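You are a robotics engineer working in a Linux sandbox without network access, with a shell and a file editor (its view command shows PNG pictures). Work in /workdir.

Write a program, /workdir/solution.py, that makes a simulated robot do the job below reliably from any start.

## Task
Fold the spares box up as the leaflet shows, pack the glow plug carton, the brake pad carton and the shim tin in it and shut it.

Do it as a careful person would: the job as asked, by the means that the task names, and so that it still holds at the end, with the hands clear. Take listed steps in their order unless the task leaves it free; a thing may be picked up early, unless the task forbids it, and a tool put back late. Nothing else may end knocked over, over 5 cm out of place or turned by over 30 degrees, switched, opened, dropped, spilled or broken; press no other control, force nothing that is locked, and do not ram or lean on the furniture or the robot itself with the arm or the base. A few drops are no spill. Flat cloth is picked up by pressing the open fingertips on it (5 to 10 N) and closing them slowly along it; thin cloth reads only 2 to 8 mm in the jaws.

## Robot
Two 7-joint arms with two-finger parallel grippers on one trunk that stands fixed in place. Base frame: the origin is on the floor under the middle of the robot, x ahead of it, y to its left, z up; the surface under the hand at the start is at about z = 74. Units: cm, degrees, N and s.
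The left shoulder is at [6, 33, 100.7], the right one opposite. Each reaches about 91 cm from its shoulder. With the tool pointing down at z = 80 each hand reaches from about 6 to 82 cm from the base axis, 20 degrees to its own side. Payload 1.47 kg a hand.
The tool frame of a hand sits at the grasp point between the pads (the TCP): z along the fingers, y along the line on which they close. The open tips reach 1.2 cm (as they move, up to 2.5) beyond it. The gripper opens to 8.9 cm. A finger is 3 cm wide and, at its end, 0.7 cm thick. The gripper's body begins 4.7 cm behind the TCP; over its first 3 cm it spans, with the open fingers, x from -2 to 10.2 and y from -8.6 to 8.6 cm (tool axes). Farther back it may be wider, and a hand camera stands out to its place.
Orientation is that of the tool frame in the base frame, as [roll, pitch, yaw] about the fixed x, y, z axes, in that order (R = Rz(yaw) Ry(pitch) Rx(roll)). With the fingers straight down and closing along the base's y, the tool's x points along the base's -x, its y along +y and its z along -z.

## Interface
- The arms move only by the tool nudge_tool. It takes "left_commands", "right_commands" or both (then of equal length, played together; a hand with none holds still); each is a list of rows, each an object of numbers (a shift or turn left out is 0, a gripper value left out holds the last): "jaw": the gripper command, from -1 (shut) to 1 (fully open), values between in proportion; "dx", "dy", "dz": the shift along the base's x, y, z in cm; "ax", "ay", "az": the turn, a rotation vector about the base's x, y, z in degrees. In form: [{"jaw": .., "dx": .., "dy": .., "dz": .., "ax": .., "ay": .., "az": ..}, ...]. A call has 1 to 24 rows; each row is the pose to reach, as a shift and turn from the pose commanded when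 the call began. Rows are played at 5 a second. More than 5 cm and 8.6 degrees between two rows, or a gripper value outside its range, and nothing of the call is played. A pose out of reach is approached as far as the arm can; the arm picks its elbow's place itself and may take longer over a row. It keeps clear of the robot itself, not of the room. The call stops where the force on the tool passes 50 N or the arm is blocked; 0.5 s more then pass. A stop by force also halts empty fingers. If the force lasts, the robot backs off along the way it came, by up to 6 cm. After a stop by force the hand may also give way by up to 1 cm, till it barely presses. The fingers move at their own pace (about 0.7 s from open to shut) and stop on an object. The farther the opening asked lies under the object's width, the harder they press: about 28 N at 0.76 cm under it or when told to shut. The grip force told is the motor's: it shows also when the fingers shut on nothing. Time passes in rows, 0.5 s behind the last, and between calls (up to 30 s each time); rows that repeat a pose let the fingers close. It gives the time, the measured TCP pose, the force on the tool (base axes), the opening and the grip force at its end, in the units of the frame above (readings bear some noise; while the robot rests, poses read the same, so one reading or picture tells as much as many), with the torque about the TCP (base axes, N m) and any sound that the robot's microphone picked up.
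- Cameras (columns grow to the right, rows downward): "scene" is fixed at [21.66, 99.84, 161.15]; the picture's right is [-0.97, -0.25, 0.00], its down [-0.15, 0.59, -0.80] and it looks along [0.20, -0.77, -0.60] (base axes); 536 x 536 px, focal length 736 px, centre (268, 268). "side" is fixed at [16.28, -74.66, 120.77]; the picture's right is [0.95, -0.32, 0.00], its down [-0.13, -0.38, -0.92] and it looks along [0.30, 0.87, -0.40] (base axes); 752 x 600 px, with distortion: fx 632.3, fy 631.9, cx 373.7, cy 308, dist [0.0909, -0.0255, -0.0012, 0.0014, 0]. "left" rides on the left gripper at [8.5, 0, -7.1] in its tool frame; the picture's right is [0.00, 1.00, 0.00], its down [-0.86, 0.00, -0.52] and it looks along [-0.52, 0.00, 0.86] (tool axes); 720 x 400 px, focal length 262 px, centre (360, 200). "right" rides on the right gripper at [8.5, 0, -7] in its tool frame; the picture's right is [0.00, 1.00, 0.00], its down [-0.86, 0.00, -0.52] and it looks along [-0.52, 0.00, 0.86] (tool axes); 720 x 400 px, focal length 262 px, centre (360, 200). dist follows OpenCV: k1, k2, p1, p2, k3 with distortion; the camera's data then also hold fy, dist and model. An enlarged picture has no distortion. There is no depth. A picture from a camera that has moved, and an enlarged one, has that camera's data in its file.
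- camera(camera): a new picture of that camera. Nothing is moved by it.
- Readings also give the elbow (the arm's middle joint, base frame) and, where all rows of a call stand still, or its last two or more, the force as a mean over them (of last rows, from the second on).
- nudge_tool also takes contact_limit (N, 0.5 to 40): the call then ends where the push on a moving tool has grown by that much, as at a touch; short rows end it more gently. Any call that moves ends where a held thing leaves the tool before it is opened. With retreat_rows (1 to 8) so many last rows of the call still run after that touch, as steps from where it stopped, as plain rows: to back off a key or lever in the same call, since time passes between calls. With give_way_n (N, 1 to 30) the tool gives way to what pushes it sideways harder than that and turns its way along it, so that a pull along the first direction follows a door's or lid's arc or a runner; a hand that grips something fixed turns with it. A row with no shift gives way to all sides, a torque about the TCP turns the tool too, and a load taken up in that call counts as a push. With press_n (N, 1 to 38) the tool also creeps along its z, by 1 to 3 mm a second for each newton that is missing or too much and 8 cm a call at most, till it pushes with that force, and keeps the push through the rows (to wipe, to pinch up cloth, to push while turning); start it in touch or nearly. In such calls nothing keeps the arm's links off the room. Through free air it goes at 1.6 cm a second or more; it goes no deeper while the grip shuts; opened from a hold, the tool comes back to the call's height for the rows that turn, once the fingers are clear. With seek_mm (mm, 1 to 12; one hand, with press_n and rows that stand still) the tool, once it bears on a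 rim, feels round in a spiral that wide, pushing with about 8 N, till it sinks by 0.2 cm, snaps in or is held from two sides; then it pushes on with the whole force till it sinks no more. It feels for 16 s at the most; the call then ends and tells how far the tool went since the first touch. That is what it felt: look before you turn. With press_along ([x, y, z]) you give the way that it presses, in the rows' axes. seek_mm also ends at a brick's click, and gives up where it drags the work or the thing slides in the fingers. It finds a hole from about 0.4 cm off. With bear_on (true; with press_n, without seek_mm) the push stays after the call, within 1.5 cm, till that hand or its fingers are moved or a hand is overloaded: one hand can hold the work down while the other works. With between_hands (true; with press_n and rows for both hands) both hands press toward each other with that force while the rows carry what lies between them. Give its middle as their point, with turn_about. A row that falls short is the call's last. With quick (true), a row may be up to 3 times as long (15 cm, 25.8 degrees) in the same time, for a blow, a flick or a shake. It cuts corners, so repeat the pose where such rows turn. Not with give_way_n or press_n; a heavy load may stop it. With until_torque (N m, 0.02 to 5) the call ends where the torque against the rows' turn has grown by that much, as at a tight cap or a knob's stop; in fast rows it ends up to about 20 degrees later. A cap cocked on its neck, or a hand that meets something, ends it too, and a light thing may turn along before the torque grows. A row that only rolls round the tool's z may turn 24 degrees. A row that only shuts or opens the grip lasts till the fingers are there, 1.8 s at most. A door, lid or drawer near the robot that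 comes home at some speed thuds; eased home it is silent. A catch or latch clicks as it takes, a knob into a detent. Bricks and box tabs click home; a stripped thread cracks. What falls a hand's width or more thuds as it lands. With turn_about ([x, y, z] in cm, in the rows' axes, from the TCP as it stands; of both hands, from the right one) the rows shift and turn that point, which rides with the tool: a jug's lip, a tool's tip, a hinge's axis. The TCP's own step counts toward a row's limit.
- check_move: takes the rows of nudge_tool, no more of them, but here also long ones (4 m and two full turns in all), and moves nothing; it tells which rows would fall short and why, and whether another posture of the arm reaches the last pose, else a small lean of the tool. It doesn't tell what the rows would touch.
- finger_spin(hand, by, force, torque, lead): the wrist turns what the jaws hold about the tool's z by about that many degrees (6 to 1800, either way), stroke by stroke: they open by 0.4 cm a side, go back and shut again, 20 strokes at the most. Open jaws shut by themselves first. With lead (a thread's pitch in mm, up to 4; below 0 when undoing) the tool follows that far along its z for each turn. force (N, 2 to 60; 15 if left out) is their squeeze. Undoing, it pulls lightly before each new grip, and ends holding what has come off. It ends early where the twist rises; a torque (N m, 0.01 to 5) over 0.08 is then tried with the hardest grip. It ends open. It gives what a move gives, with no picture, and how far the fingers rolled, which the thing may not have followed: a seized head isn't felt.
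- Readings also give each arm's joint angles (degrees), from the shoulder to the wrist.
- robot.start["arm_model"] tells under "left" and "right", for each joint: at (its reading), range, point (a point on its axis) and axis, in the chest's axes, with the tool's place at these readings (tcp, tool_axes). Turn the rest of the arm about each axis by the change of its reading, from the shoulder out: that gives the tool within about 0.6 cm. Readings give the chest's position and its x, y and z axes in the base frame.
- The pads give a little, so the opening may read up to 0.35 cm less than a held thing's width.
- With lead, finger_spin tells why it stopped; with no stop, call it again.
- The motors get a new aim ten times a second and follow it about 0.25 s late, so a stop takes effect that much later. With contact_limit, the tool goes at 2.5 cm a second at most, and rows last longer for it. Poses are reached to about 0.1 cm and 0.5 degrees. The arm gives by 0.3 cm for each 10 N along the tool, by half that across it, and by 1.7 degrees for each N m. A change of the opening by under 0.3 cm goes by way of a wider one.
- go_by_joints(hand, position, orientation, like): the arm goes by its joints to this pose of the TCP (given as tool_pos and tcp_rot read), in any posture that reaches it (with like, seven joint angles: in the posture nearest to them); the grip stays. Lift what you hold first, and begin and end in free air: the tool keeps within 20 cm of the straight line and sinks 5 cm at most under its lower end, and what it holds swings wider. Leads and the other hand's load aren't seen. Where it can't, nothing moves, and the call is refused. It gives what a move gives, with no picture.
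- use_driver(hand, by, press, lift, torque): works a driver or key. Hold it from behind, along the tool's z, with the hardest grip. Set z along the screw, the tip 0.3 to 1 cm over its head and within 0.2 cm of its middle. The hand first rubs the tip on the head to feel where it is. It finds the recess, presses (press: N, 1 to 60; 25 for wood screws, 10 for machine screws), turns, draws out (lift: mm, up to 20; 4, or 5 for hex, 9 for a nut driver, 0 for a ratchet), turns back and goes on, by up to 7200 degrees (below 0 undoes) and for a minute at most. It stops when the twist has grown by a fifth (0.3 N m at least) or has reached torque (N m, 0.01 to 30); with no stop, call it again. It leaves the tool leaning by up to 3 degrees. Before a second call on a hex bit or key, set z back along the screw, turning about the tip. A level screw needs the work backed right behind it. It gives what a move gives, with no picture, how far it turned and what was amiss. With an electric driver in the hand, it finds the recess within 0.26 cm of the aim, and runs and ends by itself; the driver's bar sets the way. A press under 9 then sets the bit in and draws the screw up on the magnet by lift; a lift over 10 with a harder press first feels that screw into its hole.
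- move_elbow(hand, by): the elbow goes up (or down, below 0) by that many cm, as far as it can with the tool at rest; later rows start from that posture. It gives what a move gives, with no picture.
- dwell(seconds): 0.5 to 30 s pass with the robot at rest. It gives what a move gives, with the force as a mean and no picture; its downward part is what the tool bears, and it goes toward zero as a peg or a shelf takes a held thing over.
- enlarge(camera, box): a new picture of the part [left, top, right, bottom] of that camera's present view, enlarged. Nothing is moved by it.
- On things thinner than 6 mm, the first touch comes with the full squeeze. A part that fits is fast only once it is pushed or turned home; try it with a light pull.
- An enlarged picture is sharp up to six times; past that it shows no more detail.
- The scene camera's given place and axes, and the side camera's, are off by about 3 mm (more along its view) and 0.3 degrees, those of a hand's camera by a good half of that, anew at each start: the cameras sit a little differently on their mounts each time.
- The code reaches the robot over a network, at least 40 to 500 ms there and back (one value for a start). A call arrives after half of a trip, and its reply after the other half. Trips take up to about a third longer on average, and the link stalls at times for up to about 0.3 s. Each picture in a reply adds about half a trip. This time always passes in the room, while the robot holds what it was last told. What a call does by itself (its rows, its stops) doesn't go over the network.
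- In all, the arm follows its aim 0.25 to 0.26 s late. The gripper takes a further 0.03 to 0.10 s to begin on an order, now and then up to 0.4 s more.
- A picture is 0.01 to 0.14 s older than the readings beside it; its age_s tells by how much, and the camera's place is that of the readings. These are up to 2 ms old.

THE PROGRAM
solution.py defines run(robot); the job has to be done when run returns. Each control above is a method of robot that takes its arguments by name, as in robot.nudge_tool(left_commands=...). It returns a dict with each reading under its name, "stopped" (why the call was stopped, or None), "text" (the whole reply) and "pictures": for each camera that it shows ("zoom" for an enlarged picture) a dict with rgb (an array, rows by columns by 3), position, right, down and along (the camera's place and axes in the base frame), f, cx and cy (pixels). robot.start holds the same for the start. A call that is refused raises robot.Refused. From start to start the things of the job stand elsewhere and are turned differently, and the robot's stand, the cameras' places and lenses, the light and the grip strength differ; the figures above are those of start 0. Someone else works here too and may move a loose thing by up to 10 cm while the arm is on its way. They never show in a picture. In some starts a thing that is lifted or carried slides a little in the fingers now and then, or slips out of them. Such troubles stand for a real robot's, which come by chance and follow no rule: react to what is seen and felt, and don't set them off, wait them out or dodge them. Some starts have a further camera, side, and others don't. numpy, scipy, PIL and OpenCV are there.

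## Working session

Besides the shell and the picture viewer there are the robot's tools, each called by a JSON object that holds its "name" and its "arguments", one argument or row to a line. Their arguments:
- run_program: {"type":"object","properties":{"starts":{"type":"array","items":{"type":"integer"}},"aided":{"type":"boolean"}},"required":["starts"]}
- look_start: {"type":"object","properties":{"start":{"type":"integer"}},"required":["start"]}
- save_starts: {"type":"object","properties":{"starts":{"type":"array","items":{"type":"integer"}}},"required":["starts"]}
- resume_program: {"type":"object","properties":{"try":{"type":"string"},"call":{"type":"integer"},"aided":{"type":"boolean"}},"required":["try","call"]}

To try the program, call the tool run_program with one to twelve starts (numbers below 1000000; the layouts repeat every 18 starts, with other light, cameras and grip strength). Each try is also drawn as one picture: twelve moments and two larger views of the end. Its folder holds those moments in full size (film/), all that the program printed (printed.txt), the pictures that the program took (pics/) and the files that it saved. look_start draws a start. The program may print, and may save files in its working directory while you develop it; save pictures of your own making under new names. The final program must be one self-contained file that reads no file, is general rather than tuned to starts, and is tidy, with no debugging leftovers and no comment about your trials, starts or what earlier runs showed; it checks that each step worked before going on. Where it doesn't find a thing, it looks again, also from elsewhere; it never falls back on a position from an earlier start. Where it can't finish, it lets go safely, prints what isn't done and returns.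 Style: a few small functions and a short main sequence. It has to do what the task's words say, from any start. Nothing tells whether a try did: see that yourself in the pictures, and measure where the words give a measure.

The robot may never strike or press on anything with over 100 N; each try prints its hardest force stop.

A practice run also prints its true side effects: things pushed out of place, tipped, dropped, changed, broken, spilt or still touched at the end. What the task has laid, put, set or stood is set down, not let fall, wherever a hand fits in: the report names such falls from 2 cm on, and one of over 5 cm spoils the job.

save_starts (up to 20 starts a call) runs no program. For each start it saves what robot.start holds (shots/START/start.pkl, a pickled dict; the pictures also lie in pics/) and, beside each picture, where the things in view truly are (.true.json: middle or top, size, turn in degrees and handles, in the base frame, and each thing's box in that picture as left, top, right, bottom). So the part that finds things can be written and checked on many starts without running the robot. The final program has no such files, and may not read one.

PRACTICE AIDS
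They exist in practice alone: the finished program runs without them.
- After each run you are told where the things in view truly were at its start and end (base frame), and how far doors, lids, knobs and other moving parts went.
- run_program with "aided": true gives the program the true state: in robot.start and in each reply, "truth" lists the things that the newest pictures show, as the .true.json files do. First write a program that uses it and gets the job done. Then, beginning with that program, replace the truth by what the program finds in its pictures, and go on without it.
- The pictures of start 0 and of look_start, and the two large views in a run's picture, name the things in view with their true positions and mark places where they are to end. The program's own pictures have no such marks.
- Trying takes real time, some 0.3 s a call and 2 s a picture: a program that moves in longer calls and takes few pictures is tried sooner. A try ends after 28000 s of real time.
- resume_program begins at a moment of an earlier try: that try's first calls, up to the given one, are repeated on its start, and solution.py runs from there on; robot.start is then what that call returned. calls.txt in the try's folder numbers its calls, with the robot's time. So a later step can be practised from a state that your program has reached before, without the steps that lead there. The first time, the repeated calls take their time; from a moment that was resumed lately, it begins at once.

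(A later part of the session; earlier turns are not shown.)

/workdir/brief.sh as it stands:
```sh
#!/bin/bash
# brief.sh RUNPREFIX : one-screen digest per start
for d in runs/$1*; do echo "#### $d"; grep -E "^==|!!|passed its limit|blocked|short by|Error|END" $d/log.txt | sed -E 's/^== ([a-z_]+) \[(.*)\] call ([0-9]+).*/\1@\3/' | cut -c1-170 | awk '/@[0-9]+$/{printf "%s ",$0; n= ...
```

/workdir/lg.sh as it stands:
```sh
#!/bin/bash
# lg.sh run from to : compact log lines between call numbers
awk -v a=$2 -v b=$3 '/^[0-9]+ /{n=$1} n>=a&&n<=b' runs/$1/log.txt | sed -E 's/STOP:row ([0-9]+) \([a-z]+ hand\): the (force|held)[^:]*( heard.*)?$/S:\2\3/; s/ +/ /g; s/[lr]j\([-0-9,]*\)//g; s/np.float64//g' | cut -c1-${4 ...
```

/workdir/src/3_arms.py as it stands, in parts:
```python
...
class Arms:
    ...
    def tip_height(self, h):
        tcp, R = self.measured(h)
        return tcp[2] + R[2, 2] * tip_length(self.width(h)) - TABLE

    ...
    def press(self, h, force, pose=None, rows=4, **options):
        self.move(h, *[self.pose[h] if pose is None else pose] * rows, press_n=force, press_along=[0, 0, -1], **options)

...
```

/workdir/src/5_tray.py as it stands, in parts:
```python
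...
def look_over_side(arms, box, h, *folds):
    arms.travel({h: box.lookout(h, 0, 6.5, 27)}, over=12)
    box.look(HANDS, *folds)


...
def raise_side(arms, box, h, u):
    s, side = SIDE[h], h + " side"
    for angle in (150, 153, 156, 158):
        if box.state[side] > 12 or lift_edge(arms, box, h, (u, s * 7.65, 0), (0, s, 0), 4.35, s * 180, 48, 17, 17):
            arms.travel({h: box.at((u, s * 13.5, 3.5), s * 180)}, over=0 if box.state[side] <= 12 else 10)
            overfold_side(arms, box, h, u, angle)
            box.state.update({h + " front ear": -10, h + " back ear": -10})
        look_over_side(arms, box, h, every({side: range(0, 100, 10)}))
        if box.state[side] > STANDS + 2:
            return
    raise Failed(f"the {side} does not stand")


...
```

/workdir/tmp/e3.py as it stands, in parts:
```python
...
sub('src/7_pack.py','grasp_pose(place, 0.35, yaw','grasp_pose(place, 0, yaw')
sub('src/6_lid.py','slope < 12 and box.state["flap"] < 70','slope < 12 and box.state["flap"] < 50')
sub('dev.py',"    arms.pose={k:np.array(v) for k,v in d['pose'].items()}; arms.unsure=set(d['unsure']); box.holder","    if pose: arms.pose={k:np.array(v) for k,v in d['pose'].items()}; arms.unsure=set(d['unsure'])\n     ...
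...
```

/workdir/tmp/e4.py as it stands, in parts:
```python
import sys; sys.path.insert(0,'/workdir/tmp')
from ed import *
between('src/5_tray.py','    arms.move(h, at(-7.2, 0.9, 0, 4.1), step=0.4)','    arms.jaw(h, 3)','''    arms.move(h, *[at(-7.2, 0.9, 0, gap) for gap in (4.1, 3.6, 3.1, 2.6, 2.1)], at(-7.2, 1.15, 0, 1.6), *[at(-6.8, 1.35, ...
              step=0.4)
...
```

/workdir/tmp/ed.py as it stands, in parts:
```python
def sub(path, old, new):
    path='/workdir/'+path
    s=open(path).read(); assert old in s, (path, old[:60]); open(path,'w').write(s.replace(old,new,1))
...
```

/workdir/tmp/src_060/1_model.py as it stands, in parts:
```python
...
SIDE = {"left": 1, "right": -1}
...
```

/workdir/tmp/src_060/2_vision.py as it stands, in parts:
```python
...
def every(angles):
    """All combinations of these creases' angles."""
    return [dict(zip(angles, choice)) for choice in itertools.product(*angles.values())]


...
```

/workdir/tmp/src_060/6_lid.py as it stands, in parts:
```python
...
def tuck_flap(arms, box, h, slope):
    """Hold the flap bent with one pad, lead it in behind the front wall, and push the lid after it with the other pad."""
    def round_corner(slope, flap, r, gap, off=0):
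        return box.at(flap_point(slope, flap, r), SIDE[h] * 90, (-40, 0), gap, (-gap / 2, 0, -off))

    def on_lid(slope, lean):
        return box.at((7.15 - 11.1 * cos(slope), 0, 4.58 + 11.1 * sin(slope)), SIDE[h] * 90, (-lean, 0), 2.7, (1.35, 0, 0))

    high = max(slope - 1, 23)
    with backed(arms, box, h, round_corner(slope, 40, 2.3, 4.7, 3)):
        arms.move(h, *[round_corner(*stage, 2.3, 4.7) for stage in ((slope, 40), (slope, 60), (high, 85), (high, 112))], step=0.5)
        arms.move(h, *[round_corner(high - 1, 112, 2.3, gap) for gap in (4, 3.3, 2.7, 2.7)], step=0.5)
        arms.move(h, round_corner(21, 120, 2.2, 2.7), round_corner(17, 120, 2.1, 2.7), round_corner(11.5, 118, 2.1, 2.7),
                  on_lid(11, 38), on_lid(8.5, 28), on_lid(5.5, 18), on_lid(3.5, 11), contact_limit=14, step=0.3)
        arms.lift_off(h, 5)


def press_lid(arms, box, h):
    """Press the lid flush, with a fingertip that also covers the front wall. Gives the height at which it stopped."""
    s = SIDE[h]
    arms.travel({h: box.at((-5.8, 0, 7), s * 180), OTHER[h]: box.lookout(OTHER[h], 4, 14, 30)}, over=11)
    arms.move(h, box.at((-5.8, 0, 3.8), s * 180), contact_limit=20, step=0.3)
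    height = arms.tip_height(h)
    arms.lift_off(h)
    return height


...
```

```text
truly, at the start (base frame, cm): spares box middle [35.7, 14.0, 74.1], turned -96.0 degrees; glow plug carton middle [31.9, 30.1, 74.9], turned 97.0 degrees; spares box inside top [35.8, 14.0, 74.3], turned -96.0 degrees; brake pad carton middle [56.6, 28.6, 74.9], turned 116.0 degrees; shim tin middle [41.3, -12.0, 74.9], turned -27.0 degrees; spares box left side middle [36.7, 23.7, 74.1], turned to 0.0 degrees (shut 90.0, open 0.0); spares box right back ear middle [43.9, 3.3, 74.1], turned to 0.0 degrees (shut 90.0, open 0.0); spares box right side middle [34.6, 4.2, 74.1], turned to 0.0 degrees (shut 90.0, open 0.0); spares box left back ear middle [45.9, 22.7, 74.1], turned to 0.0 degrees (shut 90.0, open 0.0); spares box left front ear middle [27.2, 24.7, 74.1], turned to -0.0 degrees (shut 90.0, open 0.0); spares box right lid wing middle [53.0, 3.3, 74.1], turned to 0.0 degrees (shut 90.0, open 0.0); spares box right front ear middle [25.2, 5.2, 74.1], turned to -0.0 degrees (shut 90.0, open 0.0); spares box back wall middle [45.0, 13.0, 74.1], turned to -0.0 degrees (shut 90.0, open 0.0); spares box left lid wing middle [54.9, 20.8, 74.1], turned to 0.0 degrees (shut 90.0, open 0.0); spares box lid middle [53.7, 12.1, 74.1], turned to -0.0 degrees (shut 90.0, open 0.0); spares box front wall middle [26.4, 15.0, 74.1], turned to -0.0 degrees (shut 90.0, open 0.0)
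truly, at the end (base frame, cm): spares box middle [34.2, 8.9, 74.1], turned -90.0 degrees; glow plug carton middle [32.3, 4.7, 75.2], turned 0.0 degrees; spares box inside top [34.3, 8.9, 74.3], turned -90.0 degrees; brake pad carton middle [32.5, 13.0, 75.2], turned 179.0 degrees; shim tin middle [37.5, 9.3, 75.2], turned -13.0 degrees; spares box left lid wing middle [34.5, 16.2, 76.8], turned to 87.2 degrees (shut 90.0, open 0.0); spares box left side middle [34.2, 16.6, 76.3], turned to 89.0 degrees (shut 90.0, open 0.0); sealed bearing middle [56.5, -38.0, 74.4], turned -90.0 degrees; sealed bearing middle [56.5, -32.0, 74.4], turned -90.0 degrees; spares box left back ear middle [41.0, 14.1, 76.3], turned to 89.6 degrees (shut 90.0, open 0.0); spares box left front ear middle [27.4, 13.9, 76.3], turned to 89.5 degrees (shut 90.0, open 0.0); sealed bearing middle [62.5, -38.0, 74.4], turned -90.0 degrees; spares box lid middle [34.7, 8.9, 78.4], turned to 90.7 degrees (shut 90.0, open 0.0); spares box wall top middle [27.3, 8.9, 78.5], turned to 88.5 degrees (shut 90.0, open 0.0); sealed bearing middle [62.5, -32.0, 74.4], turned -90.0 degrees; spares box lid flap middle [28.1, 8.9, 76.7], turned to 89.0 degrees (shut 90.0, open 0.0)
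truly, parts that move: spares box left side turns from 90 (shut) to 0 (open) degrees: 0 at the start, 0 to 146.3 on the way, 89 at the end; spares box right back ear turns from 90 (shut) to 0 (open) degrees: 0 at the start, -22.3 to 163.3 on the way, 90.2 at the end; spares box right side turns from 90 (shut) to 0 (open) degrees: 0 at the start, 0 to 143.9 on the way, 89 at the end; spares box left back ear turns from 90 (shut) to 0 (open) degrees: 0 at the start, -27.9 to 161.8 on the way, 89.6 at the end; spares box left front ear turns from 90 (shut) to 0 (open) degrees: -0 at the start, -27.9 to 162.2 on the way, 89.5 at the end; spares box right lid wing turns from 90 (shut) to 0 (open) degrees: 0 at the start, -0.2 to 99.9 on the way, 87.2 at the end; spares box right front ear turns from 90 (shut) to 0 (open) degrees: -0 at the start, -22.3 to 163 on the way, 89.5 at the end; spares box back wall turns from 90 (shut) to 0 (open) degrees: -0 at the start, -0.9 to 90.6 on the way, 89.4 at the end
Mishap: a place is out of reach
The box is packed and shut.
END real 924s RS=90 RF=90 RB=91 LS=89 LF=90 LB=90 FW=90 WT=88 IW=91 BW=90 LID=91 RW=86 LW=86 FL=89

start 1020: the program ran to its end; ended at 574 s after 278 calls; force stops 0; side effects: none; picture: runs/063_start1020/film.png
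truly, at the start (base frame, cm): spares box middle [37.6, 3.3, 74.1], turned -121.0 degrees; glow plug carton middle [28.0, 22.4, 74.9], turned 103.0 degrees; spares box inside top [37.7, 3.3, 74.3], turned -121.0 degrees; brake pad carton middle [45.5, 21.5, 74.9], turned 108.0 degrees; shim tin middle [35.3, -18.1, 74.9], turned 146.0 degrees; spares box right lid wing middle [48.8, -13.7, 74.1], turned to 0.0 degrees (shut 90.0, open 0.0); spares box right back ear middle [40.5, -9.8, 74.1], turned to 0.0 degrees (shut 90.0, open 0.0); spares box lid middle [53.1, -6.0, 74.1], turned to 0.0 degrees (shut 90.0, open 0.0); spares box back wall middle [45.6, -1.4, 74.1], turned to -0.0 degrees (shut 90.0, open 0.0); spares box right side middle [32.5, -5.1, 74.1], turned to 0.0 degrees (shut 90.0, open 0.0); spares box lid flap middle [60.3, -10.3, 74.1], turned to 0.0 degrees (shut 90.0, open 0.0); spares box left lid wing middle [57.9, 1.5, 74.1], turned to 0.0 degrees (shut 90.0, open 0.0); spares box left back ear middle [50.6, 7.0, 74.1], turned to 0.0 degrees (shut 90.0, open 0.0); sealed bearing middle [51.5, -37.0, 74.4], turned -90.0 degrees; spares box right front ear middle [24.4, -0.2, 74.1], turned to -0.0 degrees (shut 90.0, open 0.0); spares box left front ear middle [34.4, 16.6, 74.1], turned to -0.0 degrees (shut 90.0, open 0.0)
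truly, at the end (base frame, cm): spares box middle [33.5, 3.5, 74.1], turned -91.0 degrees; glow plug carton middle [31.9, -0.1, 75.2], turned -2.0 degrees; spares box inside top [33.7, 3.5, 74.3], turned -91.0 degrees; brake pad carton middle [31.9, 7.0, 75.2], turned -1.0 degrees; shim tin middle [36.8, 3.7, 75.2], turned 159.0 degrees; sealed bearing middle [51.5, -37.0, 74.4], turned -90.0 degrees; sealed bearing middle [51.5, -43.0, 74.4], turned -90.0 degrees; sealed bearing middle [57.5, -37.0, 74.4], turned -90.0 degrees; sealed bearing middle [57.5, -43.0, 74.4], turned -90.0 degrees; spares box left lid wing middle [33.9, 10.8, 76.8], turned to 87.3 degrees (shut 90.0, open 0.0); spares box left side middle [33.7, 11.2, 76.3], turned to 89.0 degrees (shut 90.0, open 0.0); input shaft middle [66.0, -35.5, 78.3], turned -90.0 degrees; geared output shaft middle [66.0, -42.5, 77.3], turned -90.0 degrees; spares box left back ear middle [40.5, 8.6, 76.3], turned to 89.5 degrees (shut 90.0, open 0.0); spares box left front ear middle [26.8, 8.6, 76.3], turned to 89.5 degrees (shut 90.0, open 0.0); spares box lid middle [34.1, 3.5, 78.4], turned to 90.4 degrees (shut 90.0, open 0.0)
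truly, parts that move: spares box right lid wing turns from 90 (shut) to 0 (open) degrees: 0 at the start, 0 to 93 on the way, 87.3 at the end; spares box right back ear turns from 90 (shut) to 0 (open) degrees: 0 at the start, -22.9 to 162.4 on the way, 89.5 at the end; spares box lid turns from 90 (shut) to 0 (open) degrees: 0 at the start, -0.2 to 90.4 on the way, 90.4 at the end; spares box back wall turns from 90 (shut) to 0 (open) degrees: -0 at the start, -0.8 to 90.6 on the way, 89.8 at the end; spares box right side turns from 90 (shut) to 0 (open) degrees: 0 at the start, 0 to 144.1 on the way, 89 at the end; spares box lid flap turns from 90 (shut) to 0 (open) degrees: 0 at the start, 0 to 101.2 on the way, 88.9 at the end; spares box left lid wing turns from 90 (shut) to 0 (open) degrees: 0 at the start, 0 to 99.5 on the way, 87.3 at the end; spares box left back ear turns from 90 (shut) to 0 (open) degrees: 0 at the start, -30.3 to 162.5 on the way, 89.5 at the end
Mishap: a place is out of reach
The box is packed and shut.
END real 875s RS=89 RF=90 RB=90 LS=89 LF=90 LB=90 WT=89 IW=92 FW=90 BW=91 LID=90 RW=87 LW=87 FL=89

start 1025: the program ran to its end; ended at 639 s after 282 calls; force stops 0; side effects: none; picture: runs/063_start1025/film.png
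truly, at the start (base frame, cm): spares box middle [53.9, -4.4, 74.1], turned -43.0 degrees; glow plug carton middle [39.6, 10.8, 74.9], turned 172.0 degrees; spares box inside top [54.0, -4.2, 74.3], turned -43.0 degrees; brake pad carton middle [45.8, 17.5, 74.9], turned 50.0 degrees; shim tin middle [79.5, -11.9, 74.9], turned 71.0 degrees; spares box left back ear middle [53.1, 9.1, 74.1], turned to 0.0 degrees (shut 90.0, open 0.0); spares box inner wall middle [44.2, -14.8, 74.1], turned to 0.0 degrees (shut 90.0, open 0.0); spares box wall top middle [45.8, -13.0, 74.1], turned to -0.0 degrees (shut 90.0, open 0.0); spares box left side middle [46.7, 2.3, 74.1], turned to 0.0 degrees (shut 90.0, open 0.0); spares box left lid wing middle [60.0, 15.1, 74.1], turned to 0.0 degrees (shut 90.0, open 0.0); spares box right front ear middle [54.6, -18.0, 74.1], turned to -0.0 degrees (shut 90.0, open 0.0); spares box front wall middle [47.5, -11.2, 74.1], turned to -0.0 degrees (shut 90.0, open 0.0); spares box left front ear middle [40.2, -4.6, 74.1], turned to -0.0 degrees (shut 90.0, open 0.0); spares box right side middle [61.1, -11.1, 74.1], turned to 0.0 degrees (shut 90.0, open 0.0); spares box back wall middle [60.3, 2.5, 74.1], turned to -0.0 degrees (shut 90.0, open 0.0); spares box lid middle [66.3, 8.9, 74.1], turned to 0.0 degrees (shut 90.0, open 0.0)
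truly, at the end (base frame, cm): spares box middle [38.4, -5.5, 74.1], turned -89.0 degrees; glow plug carton middle [36.7, -9.7, 75.2], turned -179.0 degrees; spares box inside top [38.6, -5.5, 74.3], turned -89.0 degrees; brake pad carton middle [36.7, -1.5, 75.2], turned 1.0 degrees; shim tin middle [41.9, -4.7, 75.2], turned 147.0 degrees; spares box right lid wing middle [38.8, -12.8, 76.8], turned to 87.3 degrees (shut 90.0, open 0.0); spares box right side middle [38.6, -13.2, 76.3], turned to 89.1 degrees (shut 90.0, open 0.0); spares box right front ear middle [31.7, -10.6, 76.3], turned to 89.5 degrees (shut 90.0, open 0.0); spares box right back ear middle [45.3, -10.6, 76.3], turned to 90.8 degrees (shut 90.0, open 0.0); spares box wall top middle [31.5, -5.7, 78.5], turned to 89.1 degrees (shut 90.0, open 0.0); spares box lid middle [38.9, -5.5, 78.4], turned to 90.6 degrees (shut 90.0, open 0.0); spares box lid flap middle [32.3, -5.6, 76.7], turned to 89.4 degrees (shut 90.0, open 0.0); spares box inner wall middle [31.9, -5.6, 76.3], turned to 90.0 degrees (shut 90.0, open 0.0); spares box front wall middle [31.2, -5.7, 76.3], turned to 89.3 degrees (shut 90.0, open 0.0); spares box back wall middle [45.6, -5.3, 76.3], turned to 89.5 degrees (shut 90.0, open 0.0)
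truly, parts that move: spares box left back ear turns from 90 (shut) to 0 (open) degrees: 0 at the start, -21.3 to 165.9 on the way, 90 at the end; spares box inner wall turns from 90 (shut) to 0 (open) degrees: 0 at the start, 0 to 107.7 on the way, 90 at the end; spares box wall top turns from 90 (shut) to 0 (open) degrees: -0 at the start, -0 to 98.4 on the way, 89.1 at the end; spares box left side turns from 90 (shut) to 0 (open) degrees: 0 at the start, 0 to 143.6 on the way, 89.1 at the end; spares box left lid wing turns from 90 (shut) to 0 (open) degrees: 0 at the start, -0.3 to 98 on the way, 87.3 at the end; spares box right front ear turns from 90 (shut) to 0 (open) degrees: -0 at the start, -26.3 to 160.9 on the way, 89.5 at the end; spares box front wall turns from 90 (shut) to 0 (open) degrees: -0 at the start, -0.1 to 90.7 on the way, 89.3 at the end; spares box left front ear turns from 90 (shut) to 0 (open) degrees: -0 at the start, -21.3 to 165.2 on the way, 89.5 at the end
The box is packed and shut.
END real 965s LS=89 LF=90 LB=90 RS=90 RF=89 RB=91 WT=90 IW=91 FW=91 BW=91 LID=90 LW=87 RW=87 FL=90

start 1018: the program ran to its end; ended at 595 s after 282 calls; force stops 0; side effects: none; picture: runs/063_start1018/film.png
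truly, at the start (base frame, cm): spares box middle [56.0, -3.8, 74.1], turned -55.0 degrees; glow plug carton middle [38.5, 7.5, 74.9], turned 39.0 degrees; spares box inside top [56.2, -3.7, 74.3], turned -55.0 degrees; brake pad carton middle [57.1, 17.7, 74.9], turned 5.0 degrees; shim tin middle [63.3, -23.8, 74.9], turned -104.0 degrees; spares box inner wall middle [44.4, -12.1, 74.1], turned to 0.0 degrees (shut 90.0, open 0.0); spares box wall top middle [46.4, -10.7, 74.1], turned to -0.0 degrees (shut 90.0, open 0.0); spares box front wall middle [48.4, -9.3, 74.1], turned to -0.0 degrees (shut 90.0, open 0.0); spares box right front ear middle [53.9, -17.4, 74.1], turned to -0.0 degrees (shut 90.0, open 0.0); spares box left side middle [50.3, 4.2, 74.1], turned to 0.0 degrees (shut 90.0, open 0.0); spares box left back ear middle [57.9, 9.5, 74.1], turned to 0.0 degrees (shut 90.0, open 0.0); spares box left front ear middle [42.6, -1.4, 74.1], turned to -0.0 degrees (shut 90.0, open 0.0); spares box right side middle [61.7, -11.8, 74.1], turned to 0.0 degrees (shut 90.0, open 0.0); spares box left lid wing middle [65.9, 14.0, 74.1], turned to 0.0 degrees (shut 90.0, open 0.0); spares box back wall middle [63.6, 1.6, 74.1], turned to -0.0 degrees (shut 90.0, open 0.0); spares box right back ear middle [69.3, -6.4, 74.1], turned to 0.0 degrees (shut 90.0, open 0.0)
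truly, at the end (base frame, cm): spares box middle [37.8, -4.1, 74.1], turned -90.0 degrees; glow plug carton middle [36.2, -8.3, 75.2], turned 0.0 degrees; spares box inside top [38.0, -4.1, 74.3], turned -90.0 degrees; brake pad carton middle [36.3, -0.3, 75.2], turned 0.0 degrees; shim tin middle [41.0, -3.7, 75.2], turned -90.0 degrees; spares box right lid wing middle [38.1, -11.4, 76.8], turned to 87.2 degrees (shut 90.0, open 0.0); spares box right side middle [37.8, -11.8, 76.3], turned to 89.0 degrees (shut 90.0, open 0.0); spares box right front ear middle [31.0, -9.1, 76.3], turned to 89.5 degrees (shut 90.0, open 0.0); spares box right back ear middle [44.7, -9.4, 76.3], turned to 89.5 degrees (shut 90.0, open 0.0); spares box lid middle [38.3, -4.1, 78.4], turned to 90.2 degrees (shut 90.0, open 0.0); spares box wall top middle [31.0, -4.1, 78.5], turned to 86.6 degrees (shut 90.0, open 0.0); spares box lid flap middle [31.6, -4.1, 76.7], turned to 88.9 degrees (shut 90.0, open 0.0); spares box inner wall middle [31.3, -4.1, 76.4], turned to 93.5 degrees (shut 90.0, open 0.0); spares box front wall middle [30.6, -4.1, 76.3], turned to 89.4 degrees (shut 90.0, open 0.0); spares box left side middle [37.8, 3.6, 76.3], turned to 89.0 degrees (shut 90.0, open 0.0); spares box left lid wing middle [38.0, 3.2, 76.8], turned to 87.2 degrees (shut 90.0, open 0.0)
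truly, parts that move: spares box inner wall turns from 90 (shut) to 0 (open) degrees: 0 at the start, 0 to 110.2 on the way, 93.5 at the end; spares box wall top turns from 90 (shut) to 0 (open) degrees: -0 at the start, -0 to 88.9 on the way, 86.6 at the end; spares box front wall turns from 90 (shut) to 0 (open) degrees: -0 at the start, -0.2 to 90.7 on the way, 89.4 at the end; spares box right front ear turns from 90 (shut) to 0 (open) degrees: -0 at the start, -55.7 to 163.9 on the way, 89.5 at the end; spares box left side turns from 90 (shut) to 0 (open) degrees: 0 at the start, 0 to 143.1 on the way, 89 at the end; spares box left back ear turns from 90 (shut) to 0 (open) degrees: 0 at the start, -20.2 to 161.1 on the way, 89.5 at the end; spares box left front ear turns from 90 (shut) to 0 (open) degrees: -0 at the start, -20.2 to 164.7 on the way, 89.5 at the end; spares box right side turns from 90 (shut) to 0 (open) degrees: 0 at the start, 0 to 153.6 on the way, 89 at the end
The box is packed and shut.
END real 894s LS=89 LF=90 LB=89 RS=89 RF=90 RB=90 WT=86 IW=94 FW=90 BW=91 LID=90 LW=86 RW=87 FL=89

start 1012: the program ran to its end; ended at 598 s after 295 calls; force stops 0; side effects: none; picture: runs/063_start1012/film.png
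truly, at the start (base frame, cm): spares box middle [49.6, 3.0, 74.1], turned -72.0 degrees; glow plug carton middle [32.8, 17.9, 74.9], turned 17.0 degrees; spares box inside top [49.7, 3.1, 74.3], turned -72.0 degrees; brake pad carton middle [44.6, 21.1, 74.9], turned 66.0 degrees; shim tin middle [38.3, -28.7, 74.9], turned -175.0 degrees; spares box right front ear middle [43.5, -9.2, 74.1], turned to -0.0 degrees (shut 90.0, open 0.0); spares box right side middle [52.5, -6.3, 74.1], turned to 0.0 degrees (shut 90.0, open 0.0); spares box wall top middle [38.3, -0.5, 74.1], turned to -0.0 degrees (shut 90.0, open 0.0); spares box front wall middle [40.7, 0.2, 74.1], turned to -0.0 degrees (shut 90.0, open 0.0); spares box inner wall middle [36.0, -1.3, 74.1], turned to 0.0 degrees (shut 90.0, open 0.0); spares box left side middle [46.6, 12.4, 74.1], turned to 0.0 degrees (shut 90.0, open 0.0); spares box left back ear middle [55.4, 15.2, 74.1], turned to 0.0 degrees (shut 90.0, open 0.0); spares box right back ear middle [61.4, -3.5, 74.1], turned to 0.0 degrees (shut 90.0, open 0.0); spares box left front ear middle [37.5, 9.5, 74.1], turned to -0.0 degrees (shut 90.0, open 0.0); spares box left lid wing middle [64.4, 17.0, 74.1], turned to 0.0 degrees (shut 90.0, open 0.0); spares box back wall middle [58.4, 5.9, 74.1], turned to -0.0 degrees (shut 90.0, open 0.0)
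truly, at the end (base frame, cm): spares box middle [38.5, 3.0, 74.1], turned -87.0 degrees; glow plug carton middle [36.9, -1.2, 75.2], turned 3.0 degrees; spares box inside top [38.6, 3.0, 74.3], turned -87.0 degrees; brake pad carton middle [36.8, 7.0, 75.2], turned 3.0 degrees; shim tin middle [41.7, 3.4, 75.2], turned -157.0 degrees; sealed bearing middle [56.5, -42.0, 74.4], turned -90.0 degrees; sealed bearing middle [56.5, -48.0, 74.4], turned -90.0 degrees; sealed bearing middle [62.5, -42.0, 74.4], turned -90.0 degrees; spares box left lid wing middle [38.3, 10.3, 76.8], turned to 87.2 degrees (shut 90.0, open 0.0); spares box left side middle [38.1, 10.7, 76.3], turned to 89.0 degrees (shut 90.0, open 0.0); sealed bearing middle [62.5, -48.0, 74.4], turned -90.0 degrees; spares box left front ear middle [31.4, 7.6, 76.3], turned to 89.5 degrees (shut 90.0, open 0.0); spares box left back ear middle [45.0, 8.6, 76.3], turned to 89.6 degrees (shut 90.0, open 0.0); input shaft middle [71.0, -40.5, 78.3], turned -90.0 degrees; spares box right side middle [38.9, -4.7, 76.3], turned to 89.0 degrees (shut 90.0, open 0.0); spares box lid middle [38.9, 3.0, 78.4], turned to 89.9 degrees (shut 90.0, open 0.0)
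truly, parts that move: spares box right front ear turns from 90 (shut) to 0 (open) degrees: -0 at the start, -61.7 to 167 on the way, 89.5 at the end; spares box right side turns from 90 (shut) to 0 (open) degrees: 0 at the start, 0 to 155.3 on the way, 89 at the end; spares box wall top turns from 90 (shut) to 0 (open) degrees: -0 at the start, -0 to 90.2 on the way, 86.8 at the end; spares box front wall turns from 90 (shut) to 0 (open) degrees: -0 at the start, -0.2 to 90.7 on the way, 89.3 at the end; spares box inner wall turns from 90 (shut) to 0 (open) degrees: 0 at the start, 0 to 113 on the way, 92.8 at the end; spares box left side turns from 90 (shut) to 0 (open) degrees: 0 at the start, 0 to 145.2 on the way, 89 at the end; spares box left back ear turns from 90 (shut) to 0 (open) degrees: 0 at the start, -25.8 to 162.2 on the way, 89.6 at the end; spares box right back ear turns from 90 (shut) to 0 (open) degrees: 0 at the start, -61.7 to 165.3 on the way, 93.6 at the end
The box is packed and shut.
END real 933s LS=88 LF=90 LB=90 RS=89 RF=90 RB=94 WT=86 IW=93 FW=90 BW=89 LID=90 LW=87 RW=87 FL=90

start 1008: the program ran to its end; ended at 545 s after 259 calls; force stops 0; side effects: none; picture: runs/063_start1008/film.png
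truly, at the start (base frame, cm): spares box middle [42.0, -3.0, 74.1], turned -86.0 degrees; glow plug carton middle [30.9, 18.3, 74.9], turned -6.0 degrees; spares box inside top [42.2, -3.0, 74.3], turned -86.0 degrees; brake pad carton middle [39.6, 17.0, 74.9], turned -138.0 degrees; shim tin middle [38.9, -19.8, 74.9], turned -121.0 degrees; spares box right side middle [42.7, -12.8, 74.1], turned to 0.0 degrees (shut 90.0, open 0.0); spares box right front ear middle [33.2, -13.4, 74.1], turned to -0.0 degrees (shut 90.0, open 0.0); spares box right back ear middle [52.0, -12.1, 74.1], turned to 0.0 degrees (shut 90.0, open 0.0); spares box left side middle [41.4, 6.8, 74.1], turned to 0.0 degrees (shut 90.0, open 0.0); spares box left back ear middle [50.6, 7.4, 74.1], turned to 0.0 degrees (shut 90.0, open 0.0); spares box front wall middle [32.7, -3.7, 74.1], turned to -0.0 degrees (shut 90.0, open 0.0); spares box wall top middle [30.3, -3.8, 74.1], turned to -0.0 degrees (shut 90.0, open 0.0); spares box back wall middle [51.3, -2.4, 74.1], turned to -0.0 degrees (shut 90.0, open 0.0); spares box left front ear middle [31.9, 6.1, 74.1], turned to -0.0 degrees (shut 90.0, open 0.0); spares box inner wall middle [27.8, -4.0, 74.1], turned to 0.0 degrees (shut 90.0, open 0.0); spares box right lid wing middle [61.0, -10.5, 74.1], turned to 0.0 degrees (shut 90.0, open 0.0)
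truly, at the end (base frame, cm): spares box middle [37.9, -3.6, 74.1], turned -90.0 degrees; glow plug carton middle [36.2, -7.6, 75.2], turned 0.0 degrees; spares box inside top [38.1, -3.6, 74.3], turned -90.0 degrees; brake pad carton middle [36.5, 0.4, 75.2], turned -180.0 degrees; shim tin middle [41.2, -3.2, 75.2], turned -105.0 degrees; sealed bearing middle [56.5, -42.0, 74.4], turned -90.0 degrees; sealed bearing middle [56.5, -48.0, 74.4], turned -90.0 degrees; spares box right lid wing middle [38.1, -10.8, 76.8], turned to 87.2 degrees (shut 90.0, open 0.0); spares box right side middle [37.9, -11.3, 76.3], turned to 89.0 degrees (shut 90.0, open 0.0); sealed bearing middle [62.5, -42.0, 74.4], turned -90.0 degrees; sealed bearing middle [62.5, -48.0, 74.4], turned -90.0 degrees; spares box right front ear middle [31.1, -8.6, 76.3], turned to 89.5 degrees (shut 90.0, open 0.0); spares box right back ear middle [44.8, -8.8, 76.3], turned to 90.1 degrees (shut 90.0, open 0.0); spares box wall top middle [31.1, -3.6, 78.5], turned to 87.0 degrees (shut 90.0, open 0.0); spares box lid middle [38.4, -3.6, 78.5], turned to 89.7 degrees (shut 90.0, open 0.0); input shaft middle [71.0, -40.5, 78.3], turned -90.0 degrees
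truly, parts that move: spares box right side turns from 90 (shut) to 0 (open) degrees: 0 at the start, 0 to 144.3 on the way, 89 at the end; spares box right front ear turns from 90 (shut) to 0 (open) degrees: -0 at the start, -23.4 to 163.2 on the way, 89.5 at the end; spares box right back ear turns from 90 (shut) to 0 (open) degrees: 0 at the start, -23.4 to 163.5 on the way, 90.1 at the end; spares box left side turns from 90 (shut) to 0 (open) degrees: 0 at the start, 0 to 145.2 on the way, 89 at the end; spares box left back ear turns from 90 (shut) to 0 (open) degrees: 0 at the start, -25.7 to 161.5 on the way, 89.7 at the end; spares box front wall turns from 90 (shut) to 0 (open) degrees: -0 at the start, -0.3 to 90.7 on the way, 89.4 at the end; spares box wall top turns from 90 (shut) to 0 (open) degrees: -0 at the start, -0 to 88.7 on the way, 87 at the end; spares box back wall turns from 90 (shut) to 0 (open) degrees: -0 at the start, -0.8 to 90.6 on the way, 90.3 at the end
The box is packed and shut.
END real 849s LS=88 LF=90 LB=90 RS=88 RF=90 RB=91 WT=86 IW=92 FW=90 BW=91 LID=90 LW=86 RW=86 FL=90
```

```bash
cd /workdir; cp -r src tmp/src_063; ./brief.sh 063 | grep -v "packed and shut" | grep -v "^$" | sed -E 's/hold_down@/h/g; s/raise_side@/s/g; s/fold_ears@/e/g; s/pack_spare@/p/g; s/END.*WT/WT/' | cut -c1-260; for s in 1009 1011 1020; do grep -E "WT=" runs/063_start$s/log.txt | grep -v LOOK | tail -9 | sed -E 's/[lr]j\([-0-9,]*\)//g; s/ +/ /g' | cut -c1-110; echo; done
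```

```text
#### runs/063_start1008
h8 s18 h36 s47 e65 h78 e89 lock_front@103 raise_back@145 pack@164 p164 p177 p190 bring_round@203 crease_wings@203 lower_lid@215 crease_flap@228 tuck_flap@239 press_lid@250 
WT=86 IW=92 FW=90 BW=91 LID=90 LW=86 RW=86 FL=90
#### runs/063_start1009
h16 s26 h44 s55 e73 h87 e98 lock_front@111 
126 stand_front r(-18.7,-0.3,4.8)w0.00    right hand out of reach, approached as far as the arm can: row 17 (row 17: the arm would meet the other arm; short by 0.5 cm and
127 stand_front r(-18.7,-0.3,4.7)    right hand out of reach, approached as far as the arm can: row 1 (row 1: the arm would meet the other arm; short by 2.2 cm and 1.0 de
127 !! Mishap: a place is out of reach
128 let_go r(-19.0,-0.3,8.5)    right hand out of reach, approached as far as the arm can: row 3 (row 3: the arm would meet the other arm; short by 0.3 cm and 0.0 degrees
131 rest r(-19.0,-0.4,9.7)    right hand out of reach, approached as far as the arm can: row 1 (row 1: the arm would meet the other arm; short by 2.5 cm and 0.0 degrees) 
h145 e155 lock_front@155 raise_back@185 pack@204 p204 p217 p230 bring_round@243 crease_wings@252 lower_lid@264 crease_flap@277 tuck_flap@288 press_lid@300 
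WT=81 IW=99 FW=91 BW=91 LID=89 RW=86 LW=86 FL=90
#### runs/063_start1010
h8 s18 h36 s47 e64 h77 e88 lock_front@101 raise_back@143 pack@162 p162 p175 p188 bring_round@201 crease_wings@210 lower_lid@222 crease_flap@235 tuck_flap@246 press_lid@258 
WT=86 IW=94 FW=90 BW=91 LID=91 RW=86 LW=86 FL=88
#### runs/063_start1011
h8 s18 h36 s47 e67 h80 e91 lock_front@104 raise_back@145 pack@164 p164 p177 p191 bring_round@204 crease_wings@213 lower_lid@225 crease_flap@238 tuck_flap@249 press_lid@261 
WT=82 IW=99 FW=89 BW=91 LID=90 LW=86 RW=86 FL=89
#### runs/063_start1012
h8 s18 h36 s47 e79 h105 e116 lock_front@129 raise_back@171 pack@190 p190 p203 p216 bring_round@229 crease_wings@238 lower_lid@250 crease_flap@263 tuck_flap@274 press_lid@286 
WT=86 IW=93 FW=90 BW=89 LID=90 LW=87 RW=87 FL=90
#### runs/063_start1013
h16 s26 h43 s54 e72 h85 e96 lock_front@109 raise_back@151 pack@170 p170 p183 p196 bring_round@209 crease_wings@209 lower_lid@221 crease_flap@234 tuck_flap@245 press_lid@256 
WT=88 IW=91 FW=90 BW=89 LID=91 LW=86 RW=87 FL=89
#### runs/063_start1014
h8 s18 h35 s46 e66 h79 e90 lock_front@103 raise_back@147 pack@166 p166 p179 p193 bring_round@206 crease_wings@215 lower_lid@227 crease_flap@240 tuck_flap@251 press_lid@263 
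WT=86 IW=95 FW=91 BW=91 LID=90 RW=86 LW=86 FL=88
#### runs/063_start1015
h8 s18 h36 s47 e64 h77 e88 lock_front@102 raise_back@144 pack@163 p163 p176 p189 bring_round@202 crease_wings@211 lower_lid@223 crease_flap@236 tuck_flap@247 press_lid@259 
WT=87 IW=92 FW=90 BW=91 LID=90 RW=87 LW=87 FL=90
#### runs/063_start1018
h8 s18 h35 s46 e74 h87 e98 lock_front@111 raise_back@158 pack@177 p177 p190 p203 bring_round@216 crease_wings@225 lower_lid@237 crease_flap@250 tuck_flap@261 press_lid@273 
WT=86 IW=94 FW=90 BW=91 LID=90 LW=86 RW=87 FL=89
#### runs/063_start1019
h16 s26 h43 s54 e72 h85 e96 lock_front@109 raise_back@152 pack@171 p171 p185 p198 bring_round@211 crease_wings@220 lower_lid@232 crease_flap@245 
249 crease_flap r(-8.7,0.0,12.7)    right hand out of reach, approached as far as the arm can: row 10 (row 10: the arm would meet the other arm; short by 0.6 cm and 0.0 d
249 !! Mishap: a place is out of reach
crease_flap@258 tuck_flap@269 press_lid@280 
WT=88 IW=91 BW=90 LID=91 RW=86 LW=86 FL=89
#### runs/063_start1020
h8 s18 h35 s46 e64 h77 e88 lock_front@101 raise_back@142 pack@161 p161 
162 pack_spare r(18.9,-38.6,26.5)    right hand out of reach, approached as far as the arm can: row 9 (row 9: joint 6, 7 at its end (1 is at the shoulder); short by 0.5 c
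p175 
176 pack_spare r(18.9,-38.6,26.7)    right hand out of reach, approached as far as the arm can: row 9 (row 9: joint 6, 7 at its end (1 is at the shoulder); short by 0.7 c
p189 bring_round@202 crease_wings@211 
212 crease_wings l(7.0,11.3,24.9)w7.87 r(4.2,-10.3,26.1)w8.00    right hand out of reach, approached as far as the arm can: row 2 (row 2: joint 6, 7 at its end (1 is at t
212 !! Mishap: a place is out of reach
crease_wings@221 lower_lid@233 crease_flap@246 tuck_flap@257 press_lid@269 
WT=89 IW=92 FW=90 BW=91 LID=90 RW=87 LW=87 FL=89
#### runs/063_start1025
h8 s18 h35 s46 e65 h78 e89 lock_front@102 raise_back@146 pack@165 p165 p176 p189 p202 bring_round@217 crease_wings@226 lower_lid@238 crease_flap@251 tuck_flap@262 press_lid@273 
WT=90 IW=91 FW=91 BW=91 LID=90 LW=87 RW=87 FL=90
165 roll_front r(-3.7,0.1,2.8)F(1,1,4) RF=89 FW=87 WT=80 IW=56 
166 roll_front r(-8.6,0.2,8.3) LS=86 LF=89 FW=52 WT=45 IW=30 
168 pinch_front r(-5.5,-3.9,2.8)F(0,0,2)w3.52 LF=93 RF=92 FW=89 WT=76 IW=48 
169 pinch_front r(-5.5,-4.0,2.5)F(0,0,3) WT=77 IW=53 
170 pinch_front r(-6.8,-4.0,0.7)F(2,-0,4)w0.91 LS=88 LF=90 RF=90 WT=72 IW=108 
171 press_front r(-6.7,-4.0,1.2)w1.08 WT=75 IW=104 
176 press_front l(-7.0,4.3,5.5)F(-5,-0,26) WT=80 IW=101 box(41.3, 9.3, -29.0, 0) heard: click, click
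302 press_lid r(-5.4,0.3,4.6)F(0,-4,14) WT=81 LID=89 FL=90 
END real 957s RS=88 RF=90 RB=90 LS=88 LF=90 LB=92 WT=81 IW=99 FW=91 BW=91 LID=89 RW=86 LW=86 FL=90

132 press_front l(-6.8,4.2,1.3) WT=57 
134 press_front r(-6.8,-4.4,8.1) WT=59 
136 press_front r(-6.5,-4.7,5.5)F(-4,-4,26) WT=81 IW=100 heard: click, click
137 press_front l(-6.7,4.2,1.3)w1.52 LS=89 WT=86 IW=95 
156 raise_back WT=84 
160 raise_back r(-6.7,-3.4,2.1)w2.97 WT=82 box(45.2, -7.1, 7.0, 0) 
209 bring_round l(-7.1,-0.1,2.6)w2.96 WT=80 
263 press_lid l(-5.7,-0.0,4.5)F(-3,3,14) WT=82 LID=90 FL=89 
END real 851s LS=89 LF=90 LB=90 RS=89 RF=90 RB=90 WT=82 IW=99 FW=89 BW=91 LID=90 LW=86 RW=86 FL=89

126 pinch_front r(-5.5,-4.0,2.6) LS=89 LF=91 WT=82 
127 pinch_front r(-6.8,-4.0,0.7)F(2,-1,1)w0.95 RF=90 WT=71 IW=109 
128 press_front r(-6.9,-3.8,1.4)F(2,-0,1)w1.12 WT=76 IW=103 
129 press_front r(-6.9,-3.9,1.3) WT=78 
133 press_front l(-6.6,4.6,5.5)F(-5,1,27) WT=87 IW=93 heard: click, click
134 press_front r(-6.9,-3.9,1.3)w1.53 WT=89 IW=90 
147 pinch_front_wall l(-6.6,3.3,1.9)w0.97 WT=91 
157 raise_back l(-6.6,3.4,1.8)w2.95 WT=89 
END real 875s RS=89 RF=90 RB=90 LS=89 LF=90 LB=90 WT=89 IW=92 FW=90 BW=91 LID=90 RW=87 LW=87 FL=89
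```

```bash
cd /workdir; ./lg.sh 063_start1025 165 217 120 | grep -v "^[0-9]* pack l"; ./lg.sh 063_start1012 47 105 120 | grep -E "LOOK|overfold|==|lift_edge"
```

```text
165 LOOK14 err(-0.24,-0.13,-0.7) BW=44/46 LID=20/19 agree [0.98, 1.0] 0.4s
== pack [] call 165 t=372.2
 spares glow err(-0.07,0.04,2) brak err(0.01,0.15,0) shim err(0.48,-0.04,-84)
== pack_spare ['glow plug carton'] call 165 t=372.2
166 pack_spare r(-38.4,-11.9,26.7) 
 plan (0, (83.55643310546873), 0)
167 pack_spare l(1.0,20.9,6.1)w7.36 
 spot glow err(0.08,0.09,-0)
169 pack_spare l(1.2,20.8,2.8) 
170 pack_spare l(1.3,20.8,1.0) 
171 pack_spare l(1.3,20.8,0.3)w0.01 
172 pack_spare l(1.3,20.8,0.3)w1.01 
173 pack_spare l(1.4,20.6,8.3) 
176 LOOK15 err(-0.20,-0.13,-0.7) BW=44/46 LID=21/19 agree [0.99, 1.0] 0.4s
 spares brak err(0.01,0.17,1) shim err(0.50,-0.04,81) glow err(-0.09,0.09,-1)
== pack_spare ['glow plug carton'] call 176 t=394.7
177 pack_spare r(-38.1,-11.6,26.5) 
 plan (0, (79.69815979003909), 0)
178 pack_spare l(-0.9,16.3,6.1)w7.46 
 spot glow err(0.00,0.15,-2)
180 pack_spare l(-0.8,16.1,3.0) 
181 pack_spare l(-0.7,15.9,1.0) 
182 pack_spare l(-0.7,15.9,0.5)w5.20 
183 pack_spare l(-1.6,-4.2,5.7)w5.20 
184 pack_spare l(-1.5,-4.2,0.7)w5.20 S:force
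185 pack_spare l(-1.5,-4.2,0.9)w6.09 
186 pack_spare l(-1.6,-4.1,8.9) 
189 LOOK16 err(-0.18,-0.02,-0.6) BW=44/46 LID=21/19 agree [0.98, 1.0] 0.5s
 spares brak err(0.03,0.25,1) shim err(0.52,-0.13,-89) glow err(0.03,-0.17,1)
== pack_spare ['brake pad carton'] call 189 t=424.4
190 pack_spare r(-38.2,-11.5,26.6) 
 plan (0, (140.61688995361328), 0)
191 pack_spare l(10.5,21.3,6.3)w7.76 
 spot brak err(-0.06,0.13,0)
193 pack_spare l(10.4,21.1,3.1) 
194 pack_spare l(10.2,21.2,1.0) 
195 pack_spare l(10.2,21.2,0.5)w5.61 
196 pack_spare l(-1.4,4.1,5.8)w5.61 
197 pack_spare l(-1.5,3.9,0.8)w5.61 S:force
198 pack_spare l(-1.5,4.0,0.9)w6.47 
199 pack_spare l(-1.4,4.1,9.0) 
202 LOOK17 err(-0.14,-0.08,-0.7) BW=44/46 LID=21/19 agree [0.98, 1.0] 0.4s
 spares shim err(0.57,-0.11,-72) glow err(-0.16,-0.11,0) brak err(-0.21,0.11,1)
== pack_spare ['shim tin'] call 202 t=452.5
203 pack_spare l(18.6,44.5,26.4)w8.75 
 plan (0, -165.0, 24)
204 pack_spare r(12.0,-22.4,22.5)w6.51 FAR69 
205 pack_spare r(13.2,-23.6,6.7)w6.27 
 spot shim err(-0.22,-0.12,-59)
207 pack_spare r(12.4,-23.3,3.1) 
208 pack_spare r(12.6,-23.4,1.2) 
209 pack_spare r(12.6,-23.4,0.8)w4.11 
210 pack_spare r(4.9,-3.1,6.0)w4.11 
211 pack_spare r(3.6,0.3,6.3)w4.11 
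212 pack_spare r(3.5,0.3,1.1)w4.11 S:force
213 pack_spare r(3.5,0.3,1.2)w4.97 
214 pack_spare r(3.5,0.1,9.2) 
217 LOOK18 err(-0.13,-0.10,-0.6) BW=44/46 LID=20/19 agree [0.95, 0.99] 0.4s
 spares glow err(-0.05,-0.20,0) brak err(-0.15,0.18,-1) shim err(-0.07,0.15,-66)
== bring_round [] call 217 t=487.9
47 LOOK5 err(0.04,0.07,0.3) agree [1.0, 1.01] 0.2s
== raise_side ['right', 2] call 47 t=87.7
48 lift_edge r(2.0,-13.1,2.5)w0.00 
49 lift_edge r(2.0,-13.3,0.7) 
50 lift_edge r(2.0,-13.3,-0.0) S:force
51 lift_edge r(2.0,-13.3,-0.0) 
52 lift_edge r(2.1,-12.6,-0.0)F(-2,-5,4) 
53 lift_edge r(2.0,-12.5,-0.0)F(-2,-12,3) 
54 lift_edge r(2.1,-12.5,-0.0)F(-2,-14,6) 
55 lift_edge r(2.1,-12.4,-0.0)F(-4,-16,7) 
56 lift_edge r(2.0,-10.0,2.9) RS=3 
57 lift_edge r(1.9,-13.5,3.5) 
60 LOOK6 err(0.05,-0.00,-0.5) RS=6/3 agree [1.01, 1.01] 0.3s
61 lift_edge r(2.1,-13.2,2.5)w0.00 
62 lift_edge r(1.9,-13.2,0.7) 
63 lift_edge r(1.9,-13.2,-0.0) S:force
64 lift_edge r(1.9,-13.2,-0.0) 
65 lift_edge r(2.1,-12.6,-0.0)F(-2,-6,5) 
66 lift_edge r(2.0,-12.6,-0.1)F(-3,-12,7) 
67 lift_edge r(2.0,-12.6,-0.1)F(-2,-15,7) 
68 lift_edge r(2.1,-12.5,-0.0)F(-3,-16,8) 
69 lift_edge r(2.1,-11.0,2.9)F(-1,-9,4) RS=51 
70 lift_edge r(2.0,-13.8,3.4) RS=22 
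72 overfold_side r(2.1,-5.4,2.3)F(-5,-5,8) RS=140 RF=-9 RB=-9 
73 overfold_side r(2.1,-5.2,2.0)F(-5,-7,13) RS=145 RF=-22 RB=-22 box(49.7, 2.8, 18.0, 0) 
74 overfold_side r(2.1,-5.1,1.9)F(-5,-6,14) RS=148 RF=-33 RB=-33 
75 overfold_side r(2.1,-4.9,1.5)F(-1,-2,9) RS=155 RF=-62 RB=-62 
76 overfold_side r(2.1,-10.7,6.9) RS=93 RF=-34 RB=-34 
79 LOOK7 err(-0.04,0.08,-0.4) RS=107/93 agree [0.65, 0.96] 0.2s
== fold_ears ['right'] call 79 t=158.9
92 LOOK8 err(-0.01,0.03,-0.3) RB=55/88 RF=56/88 RS=89/90 agree [0.94, 0.99] 0.3s
105 LOOK9 err(-0.03,0.01,-0.4) RB=91/94 RF=95/96 RS=89/90 agree [1.01, 0.98] 0.2s
== hold_down ['right', 3.4] call 105 t=215.9
```

```bash
cd /workdir; python3 - <<'E'
import sys; sys.path.insert(0,'/workdir/tmp')
from ed import sub
sub('src/5_tray.py','''    s, side = SIDE[h], h + " side"
    for angle in (150, 153, 156, 158):
''','''    s, side, angle = SIDE[h], h + " side", 150
    for _ in range(5):
''')
sub('src/5_tray.py','''            box.state.update({h + " front ear": -10, h + " back ear": -10})
        look_over_side(arms, box, h, every({side: range(0, 100, 10)}))
''','''            angle += 2
        look_over_side(arms, box, h, every({side: range(0, 100, 10), h + " front ear": (-8, -30), h + " back ear": (-8, -30)}))
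''')
sub('src/6_lid.py','''contact_limit=20, step=0.3)
    height''','''contact_limit=14, step=0.3)
    if arms.tip_height(h) > 4.3:
        arms.press(h, 30, rows=8)
    height''')
E
./build.sh dev; grep -h -A4 "== press_lid" runs/063*/log.txt | grep "F(" | cut -c1-70
```

```text
252 press_lid l(-5.8,-0.0,4.5)F(-2,2,15) LID=90 FL=90   lj(-91,-13)
302 press_lid r(-5.4,0.3,4.6)F(0,-4,14) WT=81 LID=89 FL=90   rj(-79,-2
260 press_lid l(-5.7,-0.0,4.5)F(-2,4,14) LID=91 FL=88  
263 press_lid l(-5.7,-0.0,4.5)F(-3,3,14) WT=82 LID=90 FL=89   lj(-74,-
288 press_lid r(-5.8,0.0,4.6)F(-3,-5,17) LID=90 FL=90   rj(-63,-24)
258 press_lid l(-5.8,-0.0,4.5)F(0,0,2) LID=91 FL=89  STOP:row 11 (left
265 press_lid r(-5.6,0.1,4.6)F(-1,-1,4) WT=86 IW=95 LID=90 FL=88  STOP
261 press_lid l(-5.8,-0.0,4.5)F(-2,3,15) LID=90 FL=90  
275 press_lid l(-5.7,-0.1,4.4)F(-3,5,16) LID=90 FL=89   lj(-91,-14)
282 press_lid r(-5.7,0.1,4.5)F(-2,-5,17) LID=91 FL=89  
271 press_lid r(-5.9,0.0,4.6)F(-0,-0,2) LID=90 FL=89  STOP:row 12 (rig
275 press_lid l(-5.6,-0.0,4.5)F(-1,3,16) LID=90 FL=90   lj(-91,-16)
```

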